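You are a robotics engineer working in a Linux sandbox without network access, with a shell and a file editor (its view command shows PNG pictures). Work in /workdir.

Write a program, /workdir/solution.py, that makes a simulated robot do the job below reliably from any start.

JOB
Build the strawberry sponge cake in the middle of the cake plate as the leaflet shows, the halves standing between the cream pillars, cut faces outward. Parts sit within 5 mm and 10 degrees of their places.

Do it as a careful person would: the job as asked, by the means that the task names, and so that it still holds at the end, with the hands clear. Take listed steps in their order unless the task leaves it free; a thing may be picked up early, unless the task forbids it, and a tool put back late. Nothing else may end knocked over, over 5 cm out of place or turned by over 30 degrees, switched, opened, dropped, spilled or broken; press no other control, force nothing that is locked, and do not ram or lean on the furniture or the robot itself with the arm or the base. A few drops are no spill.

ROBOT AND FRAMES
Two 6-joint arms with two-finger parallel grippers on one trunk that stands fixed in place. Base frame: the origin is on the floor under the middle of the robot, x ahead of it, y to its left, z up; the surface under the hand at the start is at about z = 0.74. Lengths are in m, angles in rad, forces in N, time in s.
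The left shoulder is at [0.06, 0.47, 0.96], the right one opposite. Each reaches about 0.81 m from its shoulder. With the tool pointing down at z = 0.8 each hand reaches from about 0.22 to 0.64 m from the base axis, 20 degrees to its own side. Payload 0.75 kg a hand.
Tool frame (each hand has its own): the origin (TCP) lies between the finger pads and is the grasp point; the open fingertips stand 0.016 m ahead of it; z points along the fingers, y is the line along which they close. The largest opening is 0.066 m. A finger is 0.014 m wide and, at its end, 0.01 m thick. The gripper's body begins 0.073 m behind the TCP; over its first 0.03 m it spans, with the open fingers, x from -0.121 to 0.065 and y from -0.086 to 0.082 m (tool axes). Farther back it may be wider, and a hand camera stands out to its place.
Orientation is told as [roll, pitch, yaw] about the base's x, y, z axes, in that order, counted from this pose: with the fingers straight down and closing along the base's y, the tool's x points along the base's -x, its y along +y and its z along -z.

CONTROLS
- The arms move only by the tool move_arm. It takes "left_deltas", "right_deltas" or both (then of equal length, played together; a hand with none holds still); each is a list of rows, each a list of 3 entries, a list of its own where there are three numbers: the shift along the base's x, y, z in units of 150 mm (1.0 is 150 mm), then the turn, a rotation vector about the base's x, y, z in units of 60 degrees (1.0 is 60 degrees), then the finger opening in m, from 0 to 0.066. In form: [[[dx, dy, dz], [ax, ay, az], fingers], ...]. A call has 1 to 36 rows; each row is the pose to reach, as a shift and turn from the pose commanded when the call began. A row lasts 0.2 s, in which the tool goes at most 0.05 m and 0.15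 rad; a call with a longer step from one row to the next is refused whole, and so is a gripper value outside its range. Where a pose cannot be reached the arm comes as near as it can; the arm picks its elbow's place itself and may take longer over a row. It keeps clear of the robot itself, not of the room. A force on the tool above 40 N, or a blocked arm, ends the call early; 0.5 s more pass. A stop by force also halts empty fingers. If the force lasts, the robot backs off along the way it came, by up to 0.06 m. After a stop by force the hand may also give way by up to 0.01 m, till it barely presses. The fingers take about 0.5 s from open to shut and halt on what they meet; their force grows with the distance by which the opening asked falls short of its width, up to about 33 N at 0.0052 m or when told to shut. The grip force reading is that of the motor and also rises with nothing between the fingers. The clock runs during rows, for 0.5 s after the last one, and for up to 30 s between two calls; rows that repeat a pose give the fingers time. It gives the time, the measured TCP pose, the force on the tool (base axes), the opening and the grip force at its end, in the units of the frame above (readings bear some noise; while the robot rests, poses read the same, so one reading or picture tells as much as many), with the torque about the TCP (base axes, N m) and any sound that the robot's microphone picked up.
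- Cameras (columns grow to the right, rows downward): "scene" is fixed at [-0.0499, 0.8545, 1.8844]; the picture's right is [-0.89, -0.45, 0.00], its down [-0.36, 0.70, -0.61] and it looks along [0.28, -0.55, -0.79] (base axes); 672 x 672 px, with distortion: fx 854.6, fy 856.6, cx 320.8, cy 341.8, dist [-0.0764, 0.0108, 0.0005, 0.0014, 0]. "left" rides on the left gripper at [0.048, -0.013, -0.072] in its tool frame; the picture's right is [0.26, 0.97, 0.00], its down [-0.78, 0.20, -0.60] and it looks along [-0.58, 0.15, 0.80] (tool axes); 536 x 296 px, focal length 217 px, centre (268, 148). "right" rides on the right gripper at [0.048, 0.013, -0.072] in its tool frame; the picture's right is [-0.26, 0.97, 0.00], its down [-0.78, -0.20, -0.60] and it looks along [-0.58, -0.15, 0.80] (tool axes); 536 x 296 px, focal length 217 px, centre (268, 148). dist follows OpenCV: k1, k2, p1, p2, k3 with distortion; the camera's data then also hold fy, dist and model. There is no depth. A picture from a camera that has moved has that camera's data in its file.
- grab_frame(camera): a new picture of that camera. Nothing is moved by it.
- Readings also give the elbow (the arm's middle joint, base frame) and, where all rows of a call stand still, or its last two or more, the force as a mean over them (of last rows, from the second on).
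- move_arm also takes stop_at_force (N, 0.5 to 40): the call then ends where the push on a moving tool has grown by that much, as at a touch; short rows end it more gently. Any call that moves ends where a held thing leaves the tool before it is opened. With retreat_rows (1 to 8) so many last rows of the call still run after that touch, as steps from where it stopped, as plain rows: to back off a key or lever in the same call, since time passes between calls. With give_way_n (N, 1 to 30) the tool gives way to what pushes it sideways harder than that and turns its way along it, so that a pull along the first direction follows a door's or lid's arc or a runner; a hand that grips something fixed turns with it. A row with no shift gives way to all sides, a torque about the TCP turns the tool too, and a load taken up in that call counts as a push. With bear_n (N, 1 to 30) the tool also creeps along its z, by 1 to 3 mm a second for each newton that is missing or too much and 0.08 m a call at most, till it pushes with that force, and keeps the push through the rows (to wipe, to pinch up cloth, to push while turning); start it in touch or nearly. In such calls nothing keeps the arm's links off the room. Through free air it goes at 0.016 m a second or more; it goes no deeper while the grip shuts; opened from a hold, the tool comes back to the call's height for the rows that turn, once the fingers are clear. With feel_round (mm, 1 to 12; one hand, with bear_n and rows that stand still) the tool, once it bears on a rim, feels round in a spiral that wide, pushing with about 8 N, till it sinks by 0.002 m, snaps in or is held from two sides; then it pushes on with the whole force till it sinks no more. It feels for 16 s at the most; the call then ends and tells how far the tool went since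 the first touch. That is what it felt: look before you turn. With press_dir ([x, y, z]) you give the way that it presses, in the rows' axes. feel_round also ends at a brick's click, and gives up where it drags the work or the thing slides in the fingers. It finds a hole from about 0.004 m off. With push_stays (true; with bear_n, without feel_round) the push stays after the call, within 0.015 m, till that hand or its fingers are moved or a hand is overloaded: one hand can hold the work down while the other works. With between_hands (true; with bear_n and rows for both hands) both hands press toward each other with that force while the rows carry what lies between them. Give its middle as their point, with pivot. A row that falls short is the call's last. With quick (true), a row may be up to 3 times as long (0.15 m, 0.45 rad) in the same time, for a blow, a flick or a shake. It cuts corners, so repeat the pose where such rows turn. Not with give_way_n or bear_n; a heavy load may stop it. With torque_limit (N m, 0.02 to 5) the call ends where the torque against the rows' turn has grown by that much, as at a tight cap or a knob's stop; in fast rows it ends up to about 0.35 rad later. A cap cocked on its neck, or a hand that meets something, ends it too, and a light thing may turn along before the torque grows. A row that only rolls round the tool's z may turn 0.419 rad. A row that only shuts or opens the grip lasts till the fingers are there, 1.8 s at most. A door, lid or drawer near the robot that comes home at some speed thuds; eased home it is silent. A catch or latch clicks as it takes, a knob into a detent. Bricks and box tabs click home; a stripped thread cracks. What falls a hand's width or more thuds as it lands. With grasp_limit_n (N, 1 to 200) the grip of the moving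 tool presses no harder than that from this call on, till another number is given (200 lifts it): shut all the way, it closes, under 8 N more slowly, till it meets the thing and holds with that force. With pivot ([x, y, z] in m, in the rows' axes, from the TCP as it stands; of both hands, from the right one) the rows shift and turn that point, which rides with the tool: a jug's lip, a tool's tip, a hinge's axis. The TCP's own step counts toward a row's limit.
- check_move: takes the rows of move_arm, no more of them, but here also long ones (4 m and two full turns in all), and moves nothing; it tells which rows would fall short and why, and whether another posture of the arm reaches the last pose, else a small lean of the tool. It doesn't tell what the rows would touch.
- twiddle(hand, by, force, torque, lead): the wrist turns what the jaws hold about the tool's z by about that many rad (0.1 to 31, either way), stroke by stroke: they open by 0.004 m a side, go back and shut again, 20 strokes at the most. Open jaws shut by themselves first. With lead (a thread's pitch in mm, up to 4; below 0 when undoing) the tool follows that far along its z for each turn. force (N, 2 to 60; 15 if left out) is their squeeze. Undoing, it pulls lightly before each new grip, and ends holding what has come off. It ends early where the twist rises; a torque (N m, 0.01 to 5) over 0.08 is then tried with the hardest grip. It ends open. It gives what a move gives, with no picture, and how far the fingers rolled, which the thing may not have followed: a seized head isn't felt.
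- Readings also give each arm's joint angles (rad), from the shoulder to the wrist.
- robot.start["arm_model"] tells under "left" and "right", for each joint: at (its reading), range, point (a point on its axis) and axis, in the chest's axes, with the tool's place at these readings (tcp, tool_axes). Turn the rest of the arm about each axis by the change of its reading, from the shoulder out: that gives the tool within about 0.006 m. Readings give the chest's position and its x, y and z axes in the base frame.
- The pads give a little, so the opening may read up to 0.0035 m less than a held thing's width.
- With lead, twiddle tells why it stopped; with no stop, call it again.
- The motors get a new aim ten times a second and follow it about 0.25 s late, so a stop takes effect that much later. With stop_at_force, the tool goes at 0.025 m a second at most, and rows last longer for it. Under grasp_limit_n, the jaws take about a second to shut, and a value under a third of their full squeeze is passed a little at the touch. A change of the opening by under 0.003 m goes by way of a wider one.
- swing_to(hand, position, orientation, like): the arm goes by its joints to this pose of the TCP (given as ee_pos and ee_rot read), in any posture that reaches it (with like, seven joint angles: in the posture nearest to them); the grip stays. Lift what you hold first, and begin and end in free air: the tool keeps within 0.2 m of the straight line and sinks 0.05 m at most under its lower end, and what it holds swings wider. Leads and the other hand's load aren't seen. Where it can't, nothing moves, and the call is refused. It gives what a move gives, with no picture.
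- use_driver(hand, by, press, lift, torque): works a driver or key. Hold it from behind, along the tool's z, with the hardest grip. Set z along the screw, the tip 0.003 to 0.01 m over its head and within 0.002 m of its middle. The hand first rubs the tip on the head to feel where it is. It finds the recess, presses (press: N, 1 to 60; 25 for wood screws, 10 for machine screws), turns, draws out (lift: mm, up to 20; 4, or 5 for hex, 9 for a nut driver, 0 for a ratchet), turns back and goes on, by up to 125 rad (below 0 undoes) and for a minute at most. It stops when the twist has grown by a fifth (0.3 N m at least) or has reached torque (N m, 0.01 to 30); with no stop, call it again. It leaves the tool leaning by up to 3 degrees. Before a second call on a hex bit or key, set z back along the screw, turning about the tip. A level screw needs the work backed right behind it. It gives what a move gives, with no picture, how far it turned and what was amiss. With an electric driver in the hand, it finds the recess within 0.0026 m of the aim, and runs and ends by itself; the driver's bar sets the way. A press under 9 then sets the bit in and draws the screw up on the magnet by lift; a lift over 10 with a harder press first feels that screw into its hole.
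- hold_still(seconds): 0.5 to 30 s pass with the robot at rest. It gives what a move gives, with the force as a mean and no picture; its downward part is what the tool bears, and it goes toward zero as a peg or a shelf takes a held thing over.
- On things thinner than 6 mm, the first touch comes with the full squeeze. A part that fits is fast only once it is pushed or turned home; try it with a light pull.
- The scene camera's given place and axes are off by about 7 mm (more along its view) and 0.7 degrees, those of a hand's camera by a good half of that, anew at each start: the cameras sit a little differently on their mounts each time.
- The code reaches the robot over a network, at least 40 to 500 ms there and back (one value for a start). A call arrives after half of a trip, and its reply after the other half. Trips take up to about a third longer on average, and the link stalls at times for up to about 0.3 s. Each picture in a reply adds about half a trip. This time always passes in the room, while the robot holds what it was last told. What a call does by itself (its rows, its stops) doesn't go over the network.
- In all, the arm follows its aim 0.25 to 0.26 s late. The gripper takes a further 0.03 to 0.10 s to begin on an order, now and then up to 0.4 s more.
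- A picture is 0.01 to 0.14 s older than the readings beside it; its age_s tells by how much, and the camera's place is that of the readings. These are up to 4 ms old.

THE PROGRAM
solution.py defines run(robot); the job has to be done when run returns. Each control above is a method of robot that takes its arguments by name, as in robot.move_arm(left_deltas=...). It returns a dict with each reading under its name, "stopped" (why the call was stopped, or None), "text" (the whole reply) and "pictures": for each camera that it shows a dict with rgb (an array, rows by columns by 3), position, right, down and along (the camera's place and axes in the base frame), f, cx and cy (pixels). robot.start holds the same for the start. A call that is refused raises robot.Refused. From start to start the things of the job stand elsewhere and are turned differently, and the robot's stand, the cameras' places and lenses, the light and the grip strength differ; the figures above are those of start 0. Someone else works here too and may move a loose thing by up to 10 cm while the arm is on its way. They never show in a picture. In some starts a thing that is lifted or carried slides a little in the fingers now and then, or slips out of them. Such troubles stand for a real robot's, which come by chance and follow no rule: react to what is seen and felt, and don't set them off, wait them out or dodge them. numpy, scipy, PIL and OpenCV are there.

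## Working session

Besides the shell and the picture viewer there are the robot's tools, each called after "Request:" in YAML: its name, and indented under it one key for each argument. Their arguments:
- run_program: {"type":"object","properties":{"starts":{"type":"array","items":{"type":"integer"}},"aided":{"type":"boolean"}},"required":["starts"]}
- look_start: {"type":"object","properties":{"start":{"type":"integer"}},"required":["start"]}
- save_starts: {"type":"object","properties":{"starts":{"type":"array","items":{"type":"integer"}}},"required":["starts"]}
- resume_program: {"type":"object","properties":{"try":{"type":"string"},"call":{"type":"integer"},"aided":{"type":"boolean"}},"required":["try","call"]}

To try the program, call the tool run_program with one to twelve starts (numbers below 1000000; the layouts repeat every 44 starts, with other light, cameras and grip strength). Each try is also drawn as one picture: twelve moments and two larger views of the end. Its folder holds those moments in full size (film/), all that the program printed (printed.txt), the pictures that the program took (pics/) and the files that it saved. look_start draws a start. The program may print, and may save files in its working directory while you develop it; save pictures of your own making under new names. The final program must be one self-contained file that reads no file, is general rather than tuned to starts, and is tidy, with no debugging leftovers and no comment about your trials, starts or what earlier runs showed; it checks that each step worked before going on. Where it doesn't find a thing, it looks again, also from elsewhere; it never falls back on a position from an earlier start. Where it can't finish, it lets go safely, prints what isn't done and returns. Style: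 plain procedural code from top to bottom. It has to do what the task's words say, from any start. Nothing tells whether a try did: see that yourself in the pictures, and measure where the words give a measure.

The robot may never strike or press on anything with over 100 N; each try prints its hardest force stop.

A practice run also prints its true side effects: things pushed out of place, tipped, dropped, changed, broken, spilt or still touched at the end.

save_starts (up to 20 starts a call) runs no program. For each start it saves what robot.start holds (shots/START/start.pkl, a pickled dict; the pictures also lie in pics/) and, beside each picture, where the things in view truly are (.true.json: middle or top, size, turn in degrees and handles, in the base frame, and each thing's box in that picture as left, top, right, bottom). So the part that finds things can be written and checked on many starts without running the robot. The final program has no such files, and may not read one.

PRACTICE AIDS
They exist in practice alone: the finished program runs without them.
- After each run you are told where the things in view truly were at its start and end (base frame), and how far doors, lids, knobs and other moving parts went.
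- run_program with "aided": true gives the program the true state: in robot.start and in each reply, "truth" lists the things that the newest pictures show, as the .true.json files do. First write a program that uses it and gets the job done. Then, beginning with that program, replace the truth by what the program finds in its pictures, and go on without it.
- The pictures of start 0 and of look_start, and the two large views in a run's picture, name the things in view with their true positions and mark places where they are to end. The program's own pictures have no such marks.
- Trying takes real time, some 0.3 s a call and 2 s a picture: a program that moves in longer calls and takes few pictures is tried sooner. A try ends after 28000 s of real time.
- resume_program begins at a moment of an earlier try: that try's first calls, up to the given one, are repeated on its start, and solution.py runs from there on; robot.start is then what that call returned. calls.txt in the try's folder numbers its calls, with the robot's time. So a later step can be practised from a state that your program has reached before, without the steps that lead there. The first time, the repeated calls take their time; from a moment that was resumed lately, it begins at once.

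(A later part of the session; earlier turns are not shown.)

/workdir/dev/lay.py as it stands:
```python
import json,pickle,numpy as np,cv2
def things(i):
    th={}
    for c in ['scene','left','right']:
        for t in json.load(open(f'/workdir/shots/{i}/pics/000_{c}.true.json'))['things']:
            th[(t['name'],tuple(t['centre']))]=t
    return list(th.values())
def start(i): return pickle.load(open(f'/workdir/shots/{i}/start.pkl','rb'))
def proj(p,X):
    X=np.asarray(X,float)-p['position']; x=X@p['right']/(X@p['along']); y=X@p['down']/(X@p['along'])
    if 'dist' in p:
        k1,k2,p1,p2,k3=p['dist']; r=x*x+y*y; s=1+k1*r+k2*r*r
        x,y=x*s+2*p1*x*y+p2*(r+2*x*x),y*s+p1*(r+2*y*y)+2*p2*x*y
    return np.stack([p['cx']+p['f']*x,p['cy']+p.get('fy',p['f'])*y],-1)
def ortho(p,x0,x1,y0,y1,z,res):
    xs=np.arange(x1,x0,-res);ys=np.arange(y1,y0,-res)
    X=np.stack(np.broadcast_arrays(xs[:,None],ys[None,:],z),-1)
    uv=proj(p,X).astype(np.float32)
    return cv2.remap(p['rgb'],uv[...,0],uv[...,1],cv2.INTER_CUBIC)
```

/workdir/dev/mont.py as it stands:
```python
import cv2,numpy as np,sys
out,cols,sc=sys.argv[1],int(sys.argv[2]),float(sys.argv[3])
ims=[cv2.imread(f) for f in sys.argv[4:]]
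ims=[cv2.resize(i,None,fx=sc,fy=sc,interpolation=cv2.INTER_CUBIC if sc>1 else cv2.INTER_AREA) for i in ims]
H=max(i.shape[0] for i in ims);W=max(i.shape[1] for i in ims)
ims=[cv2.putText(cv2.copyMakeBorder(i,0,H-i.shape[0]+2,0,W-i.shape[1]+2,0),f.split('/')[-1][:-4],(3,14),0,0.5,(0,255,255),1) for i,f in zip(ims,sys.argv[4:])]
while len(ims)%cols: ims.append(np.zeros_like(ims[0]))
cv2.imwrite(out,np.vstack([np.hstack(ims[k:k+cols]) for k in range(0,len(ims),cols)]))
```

Request:
run_program:
  starts: [5,49,93]
  aided: true

```text
start 5: the program ran to its end; ended at 211 s after 192 calls; force stops 0; side effects: none; picture: runs/006_start5/film.png
truly, at the start (base frame, m): cake plate middle [0.367, 0.014, 0.745], turned 1.0 degrees; pillared sponge middle [0.485, 0.315, 0.806], turned -90.0 degrees; nested sponge middle [0.465, -0.261, 0.797], turned -90.0 degrees; strawberry half middle [0.352, 0.441, 0.76], turned -46.0 degrees; strawberry half middle [0.467, 0.206, 0.76], turned -133.0 degrees; strawberry half middle [0.557, 0.2, 0.76], turned -165.0 degrees; strawberry half middle [0.289, 0.508, 0.756], turned 114.0 degrees; strawberry half middle [0.279, 0.205, 0.76], turned -34.0 degrees; strawberry half middle [0.345, 0.242, 0.76], turned -166.0 degrees; hulled strawberry middle [0.265, -0.355, 0.76], turned -90.0 degrees; hulled strawberry middle [0.265, -0.289, 0.76], turned -43.0 degrees; hulled strawberry middle [0.266, -0.223, 0.76], turned 4.0 degrees; hulled strawberry middle [0.331, -0.356, 0.76], turned 51.0 degrees; hulled strawberry middle [0.331, -0.29, 0.76], turned 98.0 degrees; hulled strawberry middle [0.332, -0.224, 0.76], turned 145.0 degrees; flower pick middle [0.384, 0.216, 0.787], turned -90.0 degrees
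truly, at the end (base frame, m): cake plate middle [0.367, 0.014, 0.745], turned 1.0 degrees; pillared sponge middle [0.485, 0.315, 0.806], turned -90.0 degrees; nested sponge middle [0.465, -0.261, 0.797], turned -90.0 degrees; strawberry half middle [0.352, 0.441, 0.76], turned -46.0 degrees; strawberry half middle [0.467, 0.206, 0.76], turned -133.0 degrees; strawberry half middle [0.557, 0.2, 0.76], turned -165.0 degrees; strawberry half middle [0.289, 0.508, 0.756], turned 114.0 degrees; strawberry half middle [0.279, 0.205, 0.76], turned -34.0 degrees; strawberry half middle [0.345, 0.242, 0.76], turned -166.0 degrees; hulled strawberry middle [0.265, -0.355, 0.76], turned -90.0 degrees; hulled strawberry middle [0.265, -0.289, 0.76], turned -43.0 degrees; hulled strawberry middle [0.266, -0.223, 0.76], turned 4.0 degrees; hulled strawberry middle [0.331, -0.356, 0.76], turned 51.0 degrees; hulled strawberry middle [0.331, -0.29, 0.76], turned 98.0 degrees; hulled strawberry middle [0.332, -0.224, 0.76], turned 145.0 degrees; flower pick middle [0.384, 0.216, 0.787], turned -90.0 degrees
] err [ 0.1  1.7 -4. ] rot [-0. -0.  0.] F [-7.7, 10.8, 2.2] w 0.0657 0.0 None [] t 173.2 1.32
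go left [0.348 0.032 0.799] err [-0.4  1.1  0.5] rot [ 0.3  0.2 -0. ] F [-10.6, 16.6, 1.6] w 0.0498 0.0 None [] t 175.0 1.39
go left [0.348 0.033 0.8  ] err [ 0.1  0.3 -3.2] rot [ 0.3 -0.   0.1] F [6.9, -9.5, 0.3] w 0.04 0.1 None [] t 176.5 1.68
go left [0.348 0.034 0.796] err [-1.2  1.9 -6. ] rot [0.4 0.1 0.2] F [11.8, -15.8, -3.6] w 0.0299 0.0 None [] t 178.0 1.48
go left [0.347 0.036 0.79 ] err [-1.3  1.  -3.6] rot [0.4 0.3 0.2] F [13.3, -18.8, -5.2] w 0.0198 0.0 None [] t 179.6 1.53
go left [0.345 0.036 0.787] err [-0.3  0.2 -0.7] rot [-0.1  0.1 -0.2] F [14.6, -19.9, -5.8] w 0.01 0.0 None [] t 181.1 1.22
go left [0.345 0.037 0.786] err [ 0.  -0.1 -0.2] rot [-0.2 -0.1 -0.1] F [13.5, -19.3, -4.7] w 0.0001 25.8 None [] t 182.6 1.68
go left [0.337 0.014 0.95 ] err [  2.    1.1 -10.9] rot [-1.  -0.7  0.1] F [-9.5, 15.6, -2.4] w 0.0661 0.1 None [] t 184.5 2.19
go left [0.2  0.55 1.05] err [-1.9 -0.1  2.7] rot [-0.3 -0.2 -0.3] F [-1.9, -1.6, -6.2] w 0.0661 0.1 None [] t 188.6 4.31
go right [ 0.337 -0.016  1.   ] err [ -4.3 -24.5   0.8] rot [-0.4 -0.6 -1.4] F [-7.4, -10.1, -2.7] w 0.0662 0.0 None [] t 192.3 4.94
go right [ 0.347 -0.006  0.8  ] err [ 0.4 -3.6 -1.5] rot [-0.6  0.3 -0.4] F [-11.4, -17.4, 2.4] w 0.0662 0.1 None [] t 194.4 2.48
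go right [ 0.347 -0.01   0.798] err [-0.4 -0.1 -8.4] rot [-0.4  0.2  0.3] F [11.6, 18.5, -1.7] w 0.0662 0.1 None [] t 195.6 2.34
go right [ 0.347 -0.01   0.79 ] err [-1.8 -1.8 -4.5] rot [-0.6  0.6  0.3] F [16.3, 24.2, -5.2] w 0.05 0.1 None [] t 197.2 1.51
go right [ 0.345 -0.012  0.786] err [-0.1  0.6  1. ] rot [ 0.5 -0.1  0. ] F [15.2, 23.6, -4.2] w 0.04 0.1 None [] t 198.7 2.1
go right [ 0.345 -0.011  0.787] err [-2.   0.3  2.1] rot [ 0.  -0.3  0. ] F [-2.6, -3.7, -3.5] w 0.03 0.0 None [] t 200.2 1.87
go right [ 0.343 -0.011  0.789] err [-0.1  0.3  0.6] rot [ 0.1 -0.2  0. ] F [-3.3, -7.0, -3.3] w 0.0205 0.0 None [] t 201.7 1.57
go right [ 0.343 -0.01   0.789] err [1.4 3.3 9.8] rot [ 0.6 -0.3  0.2] F [-13.6, -20.3, 2.1] w 0.0097 0.1 None [] t 203.2 2.09
go right [ 0.344 -0.007  0.799] err [-0.1  0.   0.8] rot [ 0.1 -0.2 -0.3] F [-7.2, -12.2, 1.6] w 0.0002 26.3 None [] t 204.8 1.89
go right [0.337 0.014 0.95 ] err [  4.  -14.7 -76.3] rot [ 0.4  0.  -0.2] F [-7.0, -12.6, 0.3] w 0.0658 0.1 None [] t 206.4 1.67
go right [ 0.2  -0.55  1.05] err [-3.5  7.8  8.8] rot [ 0.6 -0.3  0. ] F [-1.5, 2.5, -6.6] w 0.0658 0.0 None [] t 210.5 5.04

start 49: the program ran to its end; ended at 211 s after 192 calls; force stops 0; side effects: none; picture: runs/006_start49/film.png
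truly, at the start (base frame, m): cake plate middle [0.367, 0.014, 0.745], turned 1.0 degrees; pillared sponge middle [0.485, 0.315, 0.806], turned -90.0 degrees; nested sponge middle [0.465, -0.261, 0.797], turned -90.0 degrees; strawberry half middle [0.352, 0.441, 0.76], turned -46.0 degrees; strawberry half middle [0.467, 0.206, 0.76], turned -133.0 degrees; strawberry half middle [0.557, 0.2, 0.76], turned -165.0 degrees; strawberry half middle [0.289, 0.508, 0.756], turned 114.0 degrees; strawberry half middle [0.279, 0.205, 0.76], turned -34.0 degrees; strawberry half middle [0.345, 0.242, 0.76], turned -166.0 degrees; hulled strawberry middle [0.265, -0.355, 0.76], turned -90.0 degrees; hulled strawberry middle [0.265, -0.289, 0.76], turned -43.0 degrees; hulled strawberry middle [0.266, -0.223, 0.76], turned 4.0 degrees; hulled strawberry middle [0.331, -0.356, 0.76], turned 51.0 degrees; hulled strawberry middle [0.331, -0.29, 0.76], turned 98.0 degrees; hulled strawberry middle [0.332, -0.224, 0.76], turned 145.0 degrees; flower pick middle [0.384, 0.216, 0.787], turned -90.0 degrees
truly, at the end (base frame, m): cake plate middle [0.367, 0.014, 0.745], turned 1.0 degrees; pillared sponge middle [0.485, 0.315, 0.806], turned -90.0 degrees; nested sponge middle [0.465, -0.261, 0.797], turned -90.0 degrees; strawberry half middle [0.352, 0.441, 0.76], turned -46.0 degrees; strawberry half middle [0.467, 0.206, 0.76], turned -133.0 degrees; strawberry half middle [0.557, 0.2, 0.76], turned -165.0 degrees; strawberry half middle [0.289, 0.508, 0.756], turned 114.0 degrees; hulled strawberry middle [0.265, -0.355, 0.76], turned -90.0 degrees; hulled strawberry middle [0.265, -0.289, 0.76], turned -43.0 degrees; hulled strawberry middle [0.266, -0.223, 0.76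], turned 4.0 degrees; hulled strawberry middle [0.331, -0.356, 0.76], turned 51.0 degrees; hulled strawberry middle [0.331, -0.29, 0.76], turned 98.0 degrees; hulled strawberry middle [0.332, -0.224, 0.76], turned 145.0 degrees; flower pick middle [0.384, 0.216, 0.787], turned -90.0 degrees; sugar rose middle [0.532, 0.024, 0.753], turned 12.0 degrees
eft [0.345 0.035 0.804] err [-0.8  2.6 -3.3] rot [0.5 0.1 0. ] F [-7.9, 11.8, 0.6] w 0.0658 0.0 None [] t 173.4 1.39
go left [0.344 0.038 0.801] err [ 0.8 -0.8 -1.8] rot [ 0.   0.  -0.2] F [4.6, -8.1, 0.7] w 0.0499 0.1 None [] t 175.0 1.25
go left [0.345 0.037 0.799] err [-0.2  0.1 -0.2] rot [ 0.   0.1 -0.1] F [0.8, -2.4, 1.1] w 0.04 0.0 None [] t 176.5 1.51
go left [0.345 0.037 0.799] err [ 0.4  0.4 -0.2] rot [0.2 0.  0.2] F [5.2, -8.3, 1.3] w 0.03 0.1 None [] t 178.0 1.57
go left [0.345 0.038 0.798] err [-0.3 -0.5 -1.6] rot [-0.1  0.1  0.2] F [6.3, -9.5, 0.6] w 0.0201 0.0 None [] t 179.6 1.42
go left [0.345 0.037 0.797] err [-0.3  1.4 -1.4] rot [ 0.2  0.  -0.3] F [8.2, -11.2, -0.3] w 0.0101 0.0 None [] t 181.1 1.29
go left [0.344 0.039 0.796] err [-0.2 -0.4 -0.1] rot [0.  0.  0.1] F [7.2, -10.3, 0.3] w 0.0 21.9 None [] t 182.6 1.68
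go left [0.337 0.014 0.95 ] err [  3.7   3.9 -13.4] rot [-0.2 -0.3  0.2] F [-8.0, 12.6, -1.7] w 0.066 0.0 None [] t 184.4 2.04
go left [0.2  0.55 1.05] err [-3.7 -4.3  4.4] rot [-0.6 -0.1 -0.4] F [-2.0, -2.6, -7.2] w 0.066 0.1 None [] t 188.5 4.56
go right [ 0.337 -0.016  1.   ] err [ -3.3 -22.3  -4.6] rot [-0.5 -0.6 -1.2] F [-5.2, -7.9, -0.8] w 0.0658 0.0 None [] t 192.3 4.87
go right [ 0.347 -0.006  0.8  ] err [-1.7 -2.9  0.4] rot [-0.3  0.3 -0.1] F [-12.2, -18.6, 1.3] w 0.0658 0.0 None [] t 194.4 2.53
go right [ 0.345 -0.009  0.8  ] err [ 0.5  1.2 -4.6] rot [ 0.1  0.1 -0.3] F [8.9, 13.1, -0.8] w 0.0658 0.2 None [] t 195.7 1.48
go right [ 0.346 -0.008  0.796] err [-0.3 -0.8  0.4] rot [-0.2  0.2 -0.2] F [-10.8, -16.4, 0.2] w 0.0502 0.0 None [] t 197.2 2.2
go right [ 0.346 -0.008  0.796] err [-0.6 -0.5 -4.1] rot [-0.2  0.2 -0. ] F [10.6, 16.2, -1.2] w 0.0398 0.0 None [] t 198.8 1.97
go right [ 0.345 -0.009  0.792] err [-1.1 -1.7 -6.3] rot [-0.5  0.1  0.2] F [16.7, 22.4, -5.4] w 0.03 0.0 None [] t 200.3 1.81
go right [ 0.344 -0.011  0.786] err [-0.5 -0.1 -0.8] rot [-0.1 -0.1  0.3] F [15.2, 24.3, -5.6] w 0.02 0.1 None [] t 201.8 1.65
go right [ 0.343 -0.011  0.785] err [0.  0.  0.4] rot [-0.1 -0.1  0.3] F [7.9, 11.3, -5.2] w 0.0102 0.2 None [] t 203.4 1.77
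go right [ 0.343 -0.011  0.785] err [-1.2  0.5 -0.3] rot [0.3 0.1 0.1] F [16.0, 23.7, -5.2] w 0.0001 22.5 None [] t 204.9 2.14
go right [0.337 0.014 0.95 ] err [  5.8 -11.3 -74.1] rot [ 1.2 -0.7 -0.1] F [-4.0, -6.5, 2.3] w 0.0662 0.0 None [] t 206.4 1.8
go right [ 0.2  -0.55  1.05] err [-3.   3.8  3.8] rot [ 0.7 -0.1  0. ] F [-2.7, 2.2, -6.4] w 0.0662 0.1 None [] t 210.6 5.01

start 93: the program ran to its end; ended at 273 s after 192 calls; force stops 0; side effects: none; picture: runs/006_start93/film.png
truly, at the start (base frame, m): cake plate middle [0.367, 0.014, 0.745], turned 1.0 degrees; pillared sponge middle [0.485, 0.315, 0.806], turned -90.0 degrees; nested sponge middle [0.465, -0.261, 0.797], turned -90.0 degrees; strawberry half middle [0.353, 0.441, 0.76], turned -46.0 degrees; strawberry half middle [0.467, 0.206, 0.76], turned -133.0 degrees; strawberry half middle [0.558, 0.2, 0.76], turned -165.0 degrees; strawberry half middle [0.289, 0.508, 0.756], turned 114.0 degrees; strawberry half middle [0.28, 0.205, 0.76], turned -34.0 degrees; strawberry half middle [0.345, 0.242, 0.76], turned -167.0 degrees; hulled strawberry middle [0.265, -0.355, 0.76], turned -90.0 degrees; hulled strawberry middle [0.265, -0.289, 0.76], turned -43.0 degrees; hulled strawberry middle [0.265, -0.223, 0.76], turned 4.0 degrees; hulled strawberry middle [0.331, -0.356, 0.76], turned 51.0 degrees; hulled strawberry middle [0.331, -0.29, 0.76], turned 98.0 degrees; hulled strawberry middle [0.331, -0.224, 0.76], turned 145.0 degrees; flower pick middle [0.384, 0.216, 0.787], turned -90.0 degrees
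truly, at the end (base frame, m): cake plate middle [0.367, 0.014, 0.745], turned 1.0 degrees; pillared sponge middle [0.485, 0.315, 0.806], turned -90.0 degrees; nested sponge middle [0.465, -0.261, 0.797], turned -90.0 degrees; strawberry half middle [0.353, 0.441, 0.76], turned -46.0 degrees; strawberry half middle [0.467, 0.206, 0.76], turned -133.0 degrees; strawberry half middle [0.558, 0.2, 0.76], turned -165.0 degrees; strawberry half middle [0.289, 0.508, 0.756], turned 114.0 degrees; strawberry half middle [0.28, 0.205, 0.76], turned -34.0 degrees; strawberry half middle [0.345, 0.242, 0.76], turned -167.0 degrees; hulled strawberry middle [0.265, -0.355, 0.76], turned -90.0 degrees; hulled strawberry middle [0.265, -0.289, 0.76], turned -43.0 degrees; hulled strawberry middle [0.265, -0.223, 0.76], turned 4.0 degrees; hulled strawberry middle [0.331, -0.356, 0.76], turned 51.0 degrees; hulled strawberry middle [0.331, -0.29, 0.76], turned 98.0 degrees; hulled strawberry middle [0.331, -0.224, 0.76], turned 145.0 degrees; flower pick middle [0.384, 0.216, 0.787], turned -90.0 degrees
[0.344 0.033 0.802] err [-0.6  3.6 -2.4] rot [0.5 0.1 0. ] F [-10.3, 16.3, 2.2] w 0.0661 0.0 None [] t 225.7 1.7
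go left [0.344 0.037 0.799] err [ 0.5  0.  -2. ] rot [ 0.4  0.1 -0.1] F [6.0, -10.2, 1.4] w 0.0499 0.1 None [] t 228.0 2.19
go left [0.344 0.037 0.797] err [ 0.1  0.1 -1.5] rot [ 0.2  0.  -0.2] F [5.9, -10.7, -1.1] w 0.0401 0.0 None [] t 230.1 1.96
go left [0.344 0.037 0.796] err [0.4 0.4 0. ] rot [ 0.2  0.1 -0. ] F [2.3, -2.6, -0.9] w 0.0299 0.0 None [] t 232.4 1.52
go left [0.345 0.038 0.796] err [-1.   0.6 -3.6] rot [0.1 0.1 0.2] F [6.8, -10.2, -3.8] w 0.0198 0.1 None [] t 234.5 2.12
go left [0.344 0.038 0.792] err [0.3 0.2 0.1] rot [0.  0.1 0.1] F [9.4, -14.0, -2.2] w 0.0098 0.1 None [] t 236.8 2.13
go left [0.344 0.038 0.792] err [ 0.5  0.1 -0.1] rot [-0.   0.2  0.1] F [9.2, -14.1, -2.3] w 0.0001 21.5 None [] t 238.9 2.01
go left [0.337 0.014 0.95 ] err [  3.7   1.5 -12.2] rot [-0.7 -0.7  0.2] F [-5.4, 8.7, -0.4] w 0.0661 0.1 None [] t 241.3 2.36
go left [0.2  0.55 1.05] err [ 0.2 -4.5 -0.1] rot [-0.6  0.  -0.3] F [0.7, -1.0, -5.7] w 0.0661 0.1 None [] t 245.8 5.74
go right [ 0.337 -0.016  1.   ] err [ -3.6 -22.3  -4.7] rot [-0.4 -0.3 -1.6] F [-3.9, -6.1, -1.6] w 0.0662 0.0 None [] t 249.8 5.39
go right [ 0.347 -0.006  0.8  ] err [-3.5 -3.   0.3] rot [-0.4  0.3 -0.1] F [-11.8, -17.9, 1.9] w 0.0662 0.1 None [] t 252.0 2.57
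go right [ 0.344 -0.009  0.8  ] err [ 1.   1.8 -1.8] rot [0.2 0.2 0. ] F [5.6, 7.2, 1.3] w 0.0662 0.0 None [] t 253.5 1.77
go right [ 0.344 -0.007  0.798] err [-0.1 -1.  -3.2] rot [-0.1 -0.1  0.2] F [6.2, 9.4, -0.4] w 0.0503 0.1 None [] t 255.7 2.61
go right [ 0.344 -0.008  0.795] err [ 0.4 -0.3 -0.1] rot [-0.1 -0.3  0.3] F [5.8, 8.8, -0.2] w 0.0399 0.0 None [] t 257.8 2.04
go right [ 0.345 -0.008  0.795] err [-1.   0.4  1. ] rot [-0.2  0.  -0.1] F [-9.6, -14.7, 0.7] w 0.03 0.1 None [] t 259.9 1.48
go right [ 0.344 -0.008  0.796] err [-0.5  0.6 -1.4] rot [ 0.2  0.  -0.2] F [9.7, 14.4, -0.8] w 0.0199 0.0 None [] t 262.1 2.11
go right [ 0.343 -0.008  0.795] err [0.8 0.  2.4] rot [ 0.1  0.1 -0.2] F [-11.2, -16.8, 0.5] w 0.0101 0.1 None [] t 264.4 2.05
go right [ 0.344 -0.008  0.797] err [0.8 0.9 3.3] rot [ 0.2  0.  -0.1] F [-13.1, -20.8, 1.9] w 0.0002 21.2 None [] t 266.5 1.54
go right [0.337 0.014 0.95 ] err [  4.9 -13.3 -82.7] rot [ 0.1 -0.3  0.3] F [-3.7, -6.7, 1.4] w 0.0658 0.2 None [] t 268.7 2.35
go right [ 0.2  -0.55  1.05] err [-2.   4.2  4.7] rot [ 0.6 -0.3  0. ] F [-3.0, 2.5, -6.4] w 0.0658 0.0 None [] t 273.3 5.28
```

```bash
cd /workdir; cat > dev/c1.py <<'E'
import sys; sys.path.insert(0,'dev')
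from lay import *
st,log=pickle.load(open('runs/006_start5/log.pkl','rb'))
a=np.linspace(0,2*np.pi,60)
circ=lambda c,r,z:np.stack([c[0]+r*np.cos(a),c[1]+r*np.sin(a),z+0*a],-1)
ims=[]
for c,n,r in [log[i] for i in (0,1,2,3,9,10,11,12,55,56,57,58)]:
    p=r['pictures'][c]; im=np.ascontiguousarray(p['rgb'])
    for X in (circ((.367,.014),.11,.75),circ((.465,-.261),.08,.804),np.array([t['centre'] for t in st['truth'] if 'hull' in t['name']])):
        X=X[(X-p['position'])@p['along']>0.02]
        for u in proj(p,X): cv2.circle(im,(int(u[0]),int(u[1])),1,(0,255,255),-1)
    ims.append(im)
cv2.imwrite('view/a.png',np.vstack([np.hstack(ims[k:k+3]) for k in range(0,12,3)])[:,:,::-1])
E
python3 dev/c1.py; cd runs/006_start49; python3 ../../dev/mont.py ../../view/b.png 3 1.1 f_right_66.png f_right_30.png f_right_00.png f_left_66.png f_left_30.png f_left_00.png
```

```text
(no output)
```

View /workdir/view/a.png

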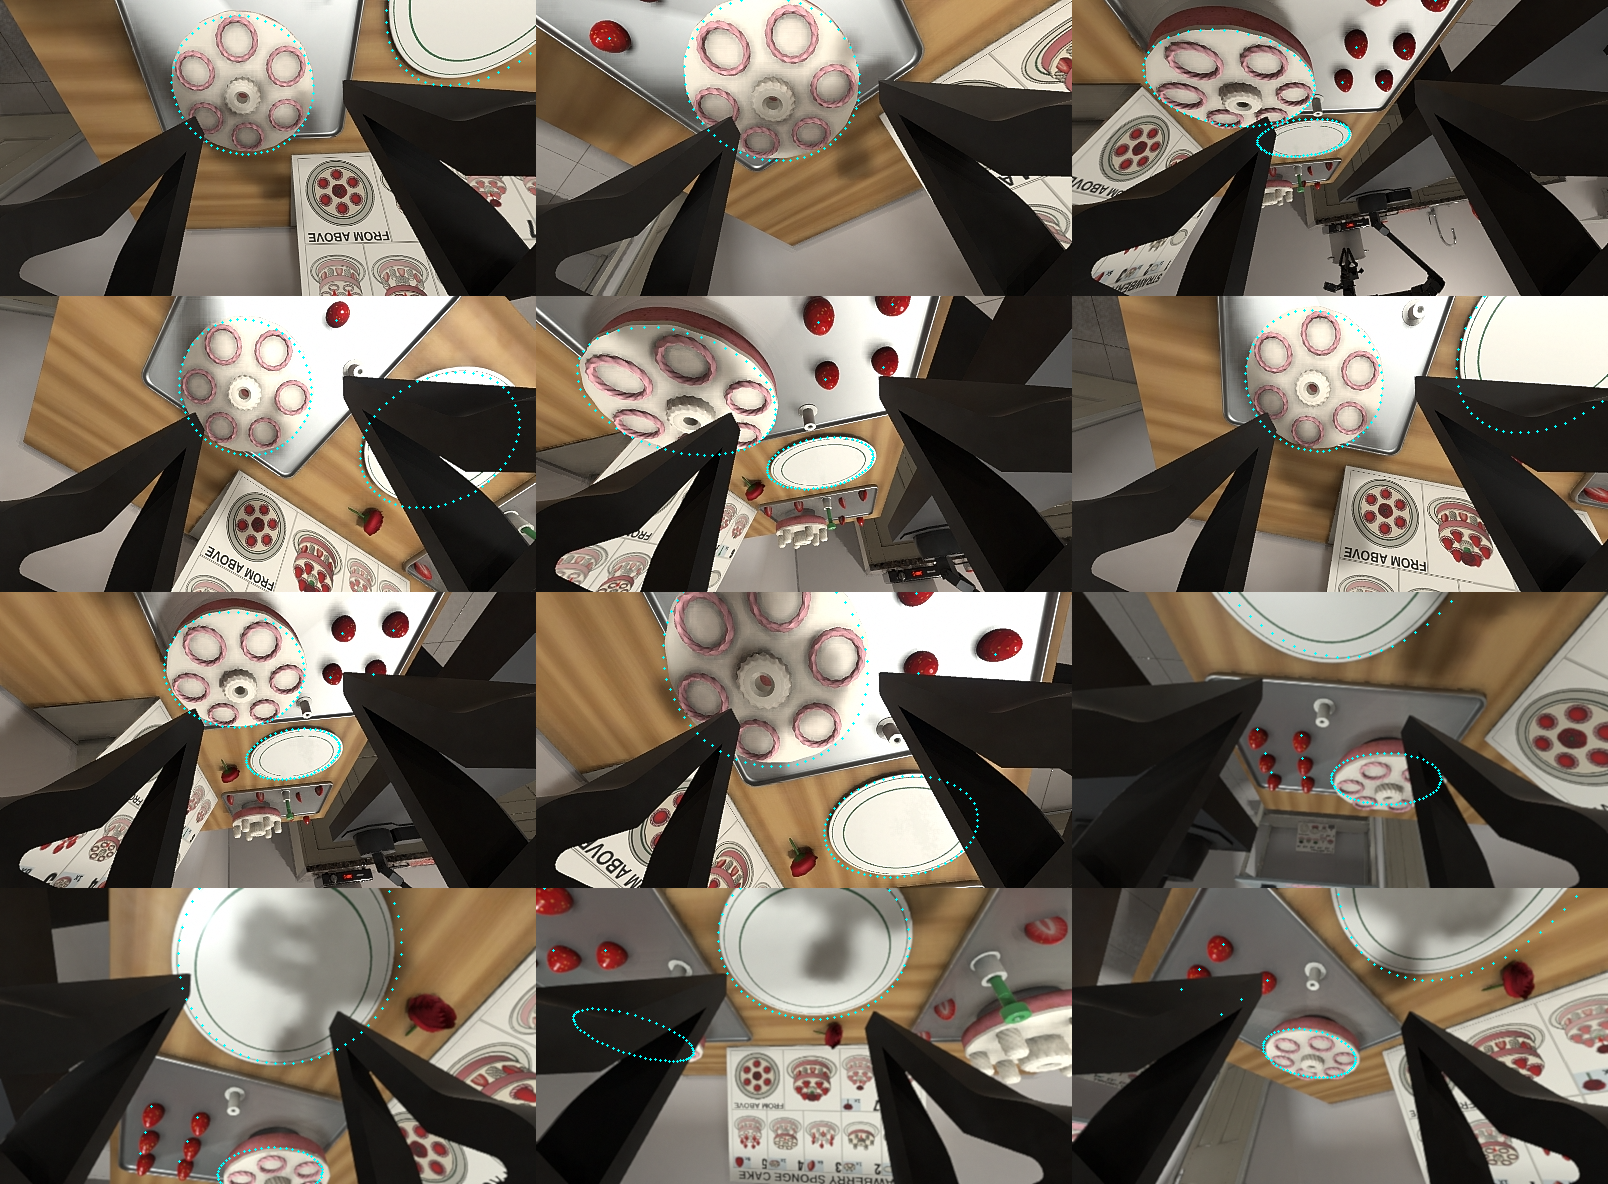

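View /workdir/view/b.png

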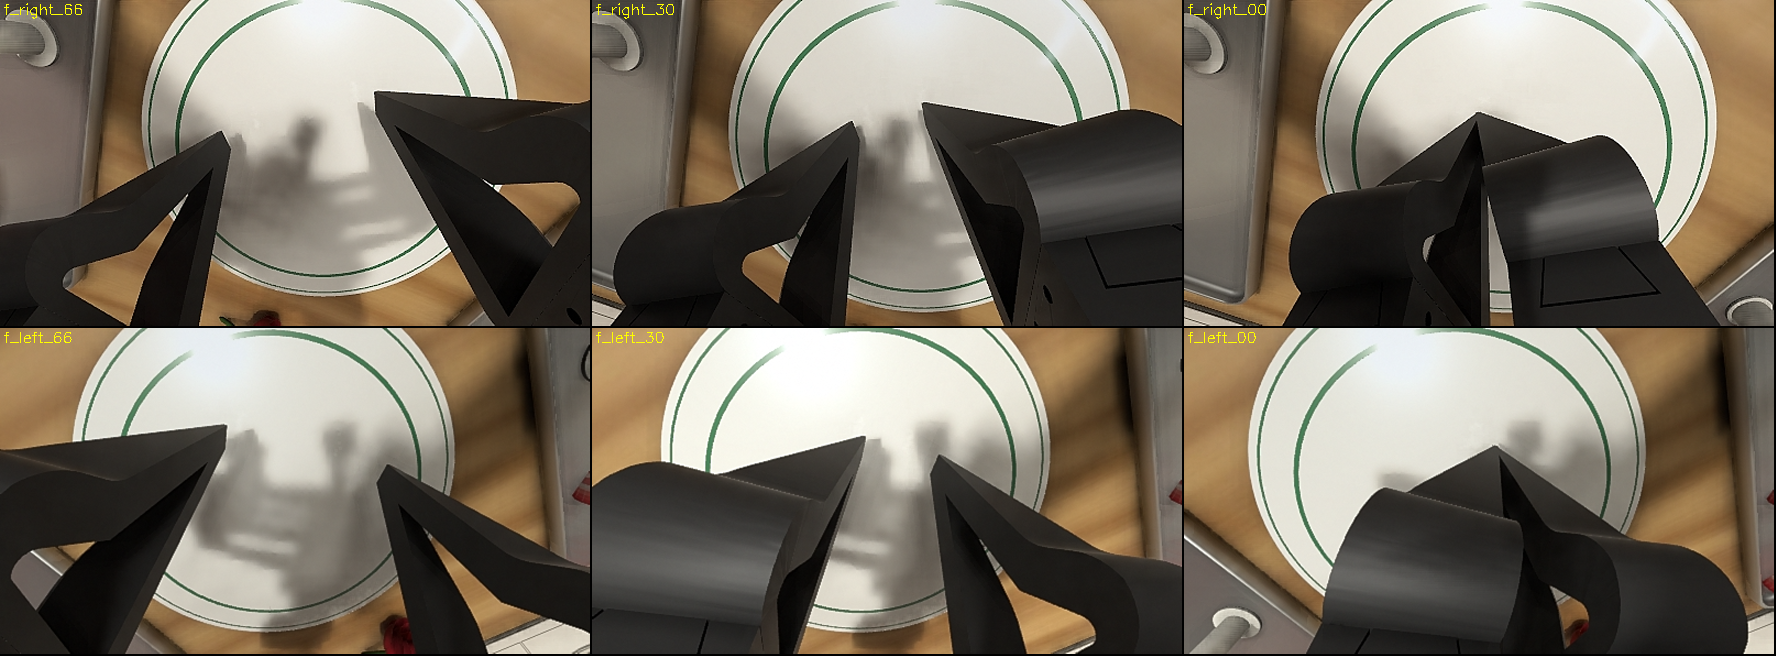

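```bash
cd /workdir; cat > dev/c2.py <<'E'
import sys; sys.path.insert(0,'dev')
from lay import *
from scipy.spatial.transform import Rotation as Rot
from scipy.optimize import least_squares
from scipy.ndimage import map_coordinates as mc
def chroma(rgb):
    L=np.log(rgb.astype(np.float32)+12)
    return L[...,0]-L[...,1]+0.6*(L[...,2]-L[...,1])
def cam(p,x):
    R=Rot.from_rotvec(x[3:6]).as_matrix()
    return dict(p,position=p['position']+x[:3],right=R@p['right'],down=R@p['down'],along=R@p['along'])
def ring(c,r,z,n):
    a=np.arange(n)*2*np.pi/n
    return np.stack([c[0]+r*np.cos(a),c[1]+r*np.sin(a),z+0*a],-1),np.stack([-np.sin(a),np.cos(a),0*a],-1)
def model(g):
    out=[ring(g[0:2],g[2],g[3],90),ring(g[0:2],g[4],g[5],90)]
    for k in range(6):
        a=g[8]+k*np.pi/3
        out.append(ring(g[6:8]+g[9]*np.array([np.cos(a),np.sin(a)]),g[10],g[11],20))
    return np.vstack([o[0] for o in out]),np.vstack([o[1] for o in out])
KIND=np.array([0]*90+[1]*90+[2]*120)
def fingers(log,h):
    m=np.max([r['pictures'][c]['rgb'].max(2) for c,n,r in log if c==h and n is None],0)
    m=np.percentile([r['pictures'][c]['rgb'].max(2) for c,n,r in log if c==h and n is None],80,axis=0)
    return cv2.dilate((m<75).astype(np.uint8),np.ones((7,7),np.uint8))>0
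def match(p,q,g,rng,mask):
    X,T=model(g); u=proj(q,X); t=proj(q,X+T*1e-4)-u; t/=np.linalg.norm(t,axis=1)[:,None]; n=t[:,::-1]*[1,-1]
    s=np.arange(-rng-4,rng+4.01,0.25); P=u[:,None]+n[:,None]*s[None,:,None]
    ch=chroma(p['rgb']); gr=np.log(p['rgb'][...,0]+20.)
    f=np.where((KIND==2)[:,None],mc(ch,[P[...,1],P[...,0]],order=1),-mc(gr,[P[...,1],P[...,0]],order=1))
    from scipy.ndimage import gaussian_filter1d as gf
    r=np.where((KIND==2)[:,None],gf(f,8,axis=1)-gf(f,24,axis=1),gf(f,3,axis=1)-0.5*(np.roll(gf(f,3,axis=1),12,1)+np.roll(gf(f,3,axis=1),-12,1))-0.5*abs(np.roll(gf(f,3,axis=1),12,1)-np.roll(gf(f,3,axis=1),-12,1)))[:,16:-16]
    k=r.argmax(1); d=s[16:-16][k]; v=r.max(1)
    U=u+n*d[:,None]
    ok=(v>0.04)&(k>0)&(k<r.shape[1]-1)&(U[:,0]>4)&(U[:,0]<531)&(U[:,1]>4)&(U[:,1]<291)&((X-q['position'])@q['along']>0.03)
    ok&=~mask[np.clip(U[:,1],0,295).astype(int),np.clip(U[:,0],0,535).astype(int)]
    return ok,U,n
def blobs(p,mask):
    m=(chroma(p['rgb'])>0.9).astype(np.uint8); m=cv2.morphologyEx(m,cv2.MORPH_CLOSE,np.ones((3,3),np.uint8))
    cs=cv2.findContours(m,cv2.RETR_EXTERNAL,cv2.CHAIN_APPROX_NONE)[0]; o=[]
    for c in cs:
        M=cv2.moments(c)
        if M['m00']>60 and c[:,0].min()>1 and c[:,0,0].max()<534 and c[:,0,1].max()<294 and not mask[c[:,0,1],c[:,0,0]].any() and M['m00']>0.92*cv2.contourArea(cv2.convexHull(c)): o.append([M['m10']/M['m00'],M['m01']/M['m00'],M['m00']])
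    return np.array(o).reshape(-1,3)
def fitone(p,g,B,mask,x0=None):
    x=np.zeros(6) if x0 is None else x0.copy()
    bl=blobs(p,mask)
    for rng in ((12,9,6,4,3,2,2) if x0 is None else (3,2)):
        q=cam(p,x); ok,U,n=match(p,q,g,rng,mask)
        if rng>4: ok&=KIND!=1
        ub=proj(q,B); pr=[]
        for i,u in enumerate(ub):
            if len(bl):
                j=np.linalg.norm(bl[:,:2]-u,axis=1).argmin(); z=(B[i]-q['position'])@q['along']; dist=np.linalg.norm(B[i]-q['position'])
                if z>0 and np.linalg.norm(bl[j,:2]-u)<rng*1.5 and 0.7<bl[j,2]/(np.pi*(0.014*217)**2*dist/z**3)<1.3: pr.append((i,j))
        pr=np.array(pr,int).reshape(-1,2); X=model(g)[0]
        def res(x):
            q=cam(p,x)
            return np.r_[((proj(q,X[ok])-U[ok])*n[ok]).sum(1),2*(proj(q,B[pr[:,0]])-bl[pr[:,1],:2]).ravel(),x[:3]/0.02,x[3:]/0.1]
        s=least_squares(res,x,loss='soft_l1' if rng>3 else 'cauchy',f_scale=rng/4); x=s.x
    C=np.linalg.inv(s.jac.T@s.jac)
    return x,(ok,U,n,pr,bl),np.sqrt(np.diag(C))*0.5,np.median(abs(s.fun))
if __name__=='__main__':
  g=np.array([.367,.014,.084,.746,.105,.75,.465,-.261,0,.057,.018,.806])
  for run in ('006_start5','006_start49','006_start93'):
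    st,log=pickle.load(open(f'runs/{run}/log.pkl','rb'))
    B=np.array([t['centre'] for t in st['truth'] if 'hull' in t['name']])-[0,0,0.002]
    masks={h:fingers(log,h) for h in ('left','right')}
    L=[(c,r) for c,n,r in log if n is None]; xs=[None]*len(L)
    for it in range(3):
        F=[fitone(r['pictures'][c],g,B,masks[c],None if it<2 else x) for (c,r),x in zip(L,xs)]; xs=[f[0] for f in F]
        good=[i for i,f in enumerate(F) if f[2][:3].max()<0.001 and f[3]<0.5][:25]
        free=[2,3,4,8,9,10,11]
        def res(v):
            gg=g.copy(); gg[free]=v[:7]; X=model(gg)[0]; o=[]
            for k,i in enumerate(good):
                c,r=L[i]; q=cam(r['pictures'][c],v[7+6*k:13+6*k]); ok,U,n,pr,bl=F[i][1]
                o+=[((proj(q,X[ok])-U[ok])*n[ok]).sum(1),2*(proj(q,B[pr[:,0]])-bl[pr[:,1],:2]).ravel()]
            return np.concatenate(o)
        s=least_squares(res,np.r_[g[free],np.concatenate([xs[i] for i in good])],loss='cauchy',f_scale=0.7,x_scale='jac',max_nfev=8)
        g[free]=s.x[:7]; print(run,len(good),np.round(g,4),np.median(abs(s.fun)))
    pickle.dump([(c,r['state'],{k:v for k,v in r['pictures'][c].items() if k!='rgb'},f[0],f[2],f[3]) for (c,r),f in zip(L,F)],open(f'dev/cal_{run}.pkl','wb'))
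E
time python3 dev/c2.py
```

```text
006_start5 25 [ 0.367   0.014   0.086   0.7456  0.1056  0.75    0.465  -0.261  -0.003
  0.0559  0.0178  0.8027] 0.16555787665233856
006_start5 25 [ 0.367   0.014   0.0866  0.7457  0.1057  0.75    0.465  -0.261  -0.0043
  0.0557  0.0177  0.8022] 0.1744276103394893
006_start5 25 [ 0.367   0.014   0.0867  0.7458  0.1056  0.75    0.465  -0.261  -0.0044
  0.0556  0.0177  0.8023] 0.1981261367925295
006_start49 25 [ 0.367   0.014   0.0867  0.7459  0.1056  0.75    0.465  -0.261  -0.0036
  0.0555  0.0176  0.8023] 0.2221393021903266
006_start49 25 [ 0.367   0.014   0.0868  0.7459  0.1057  0.75    0.465  -0.261  -0.0044
  0.0555  0.0177  0.8018] 0.2302769273286599
006_start49 25 [ 0.367   0.014   0.0867  0.7459  0.1056  0.75    0.465  -0.261  -0.0035
  0.0554  0.0176  0.8022] 0.22481738207550264
006_start93 25 [ 0.367   0.014   0.0866  0.7457  0.1055  0.75    0.465  -0.261  -0.0034
  0.0555  0.0176  0.8025] 0.212792015911865
006_start93 25 [ 0.367   0.014   0.0866  0.7456  0.1055  0.75    0.465  -0.261  -0.0042
  0.0555  0.0176  0.8021] 0.23045243141147842
006_start93 25 [ 0.367   0.014   0.0866  0.7457  0.1054  0.75    0.465  -0.261  -0.0045
  0.0556  0.0177  0.8022] 0.21965388122040191
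real	3m50.589s
user	3m55.727s
sys	0m1.117s
```

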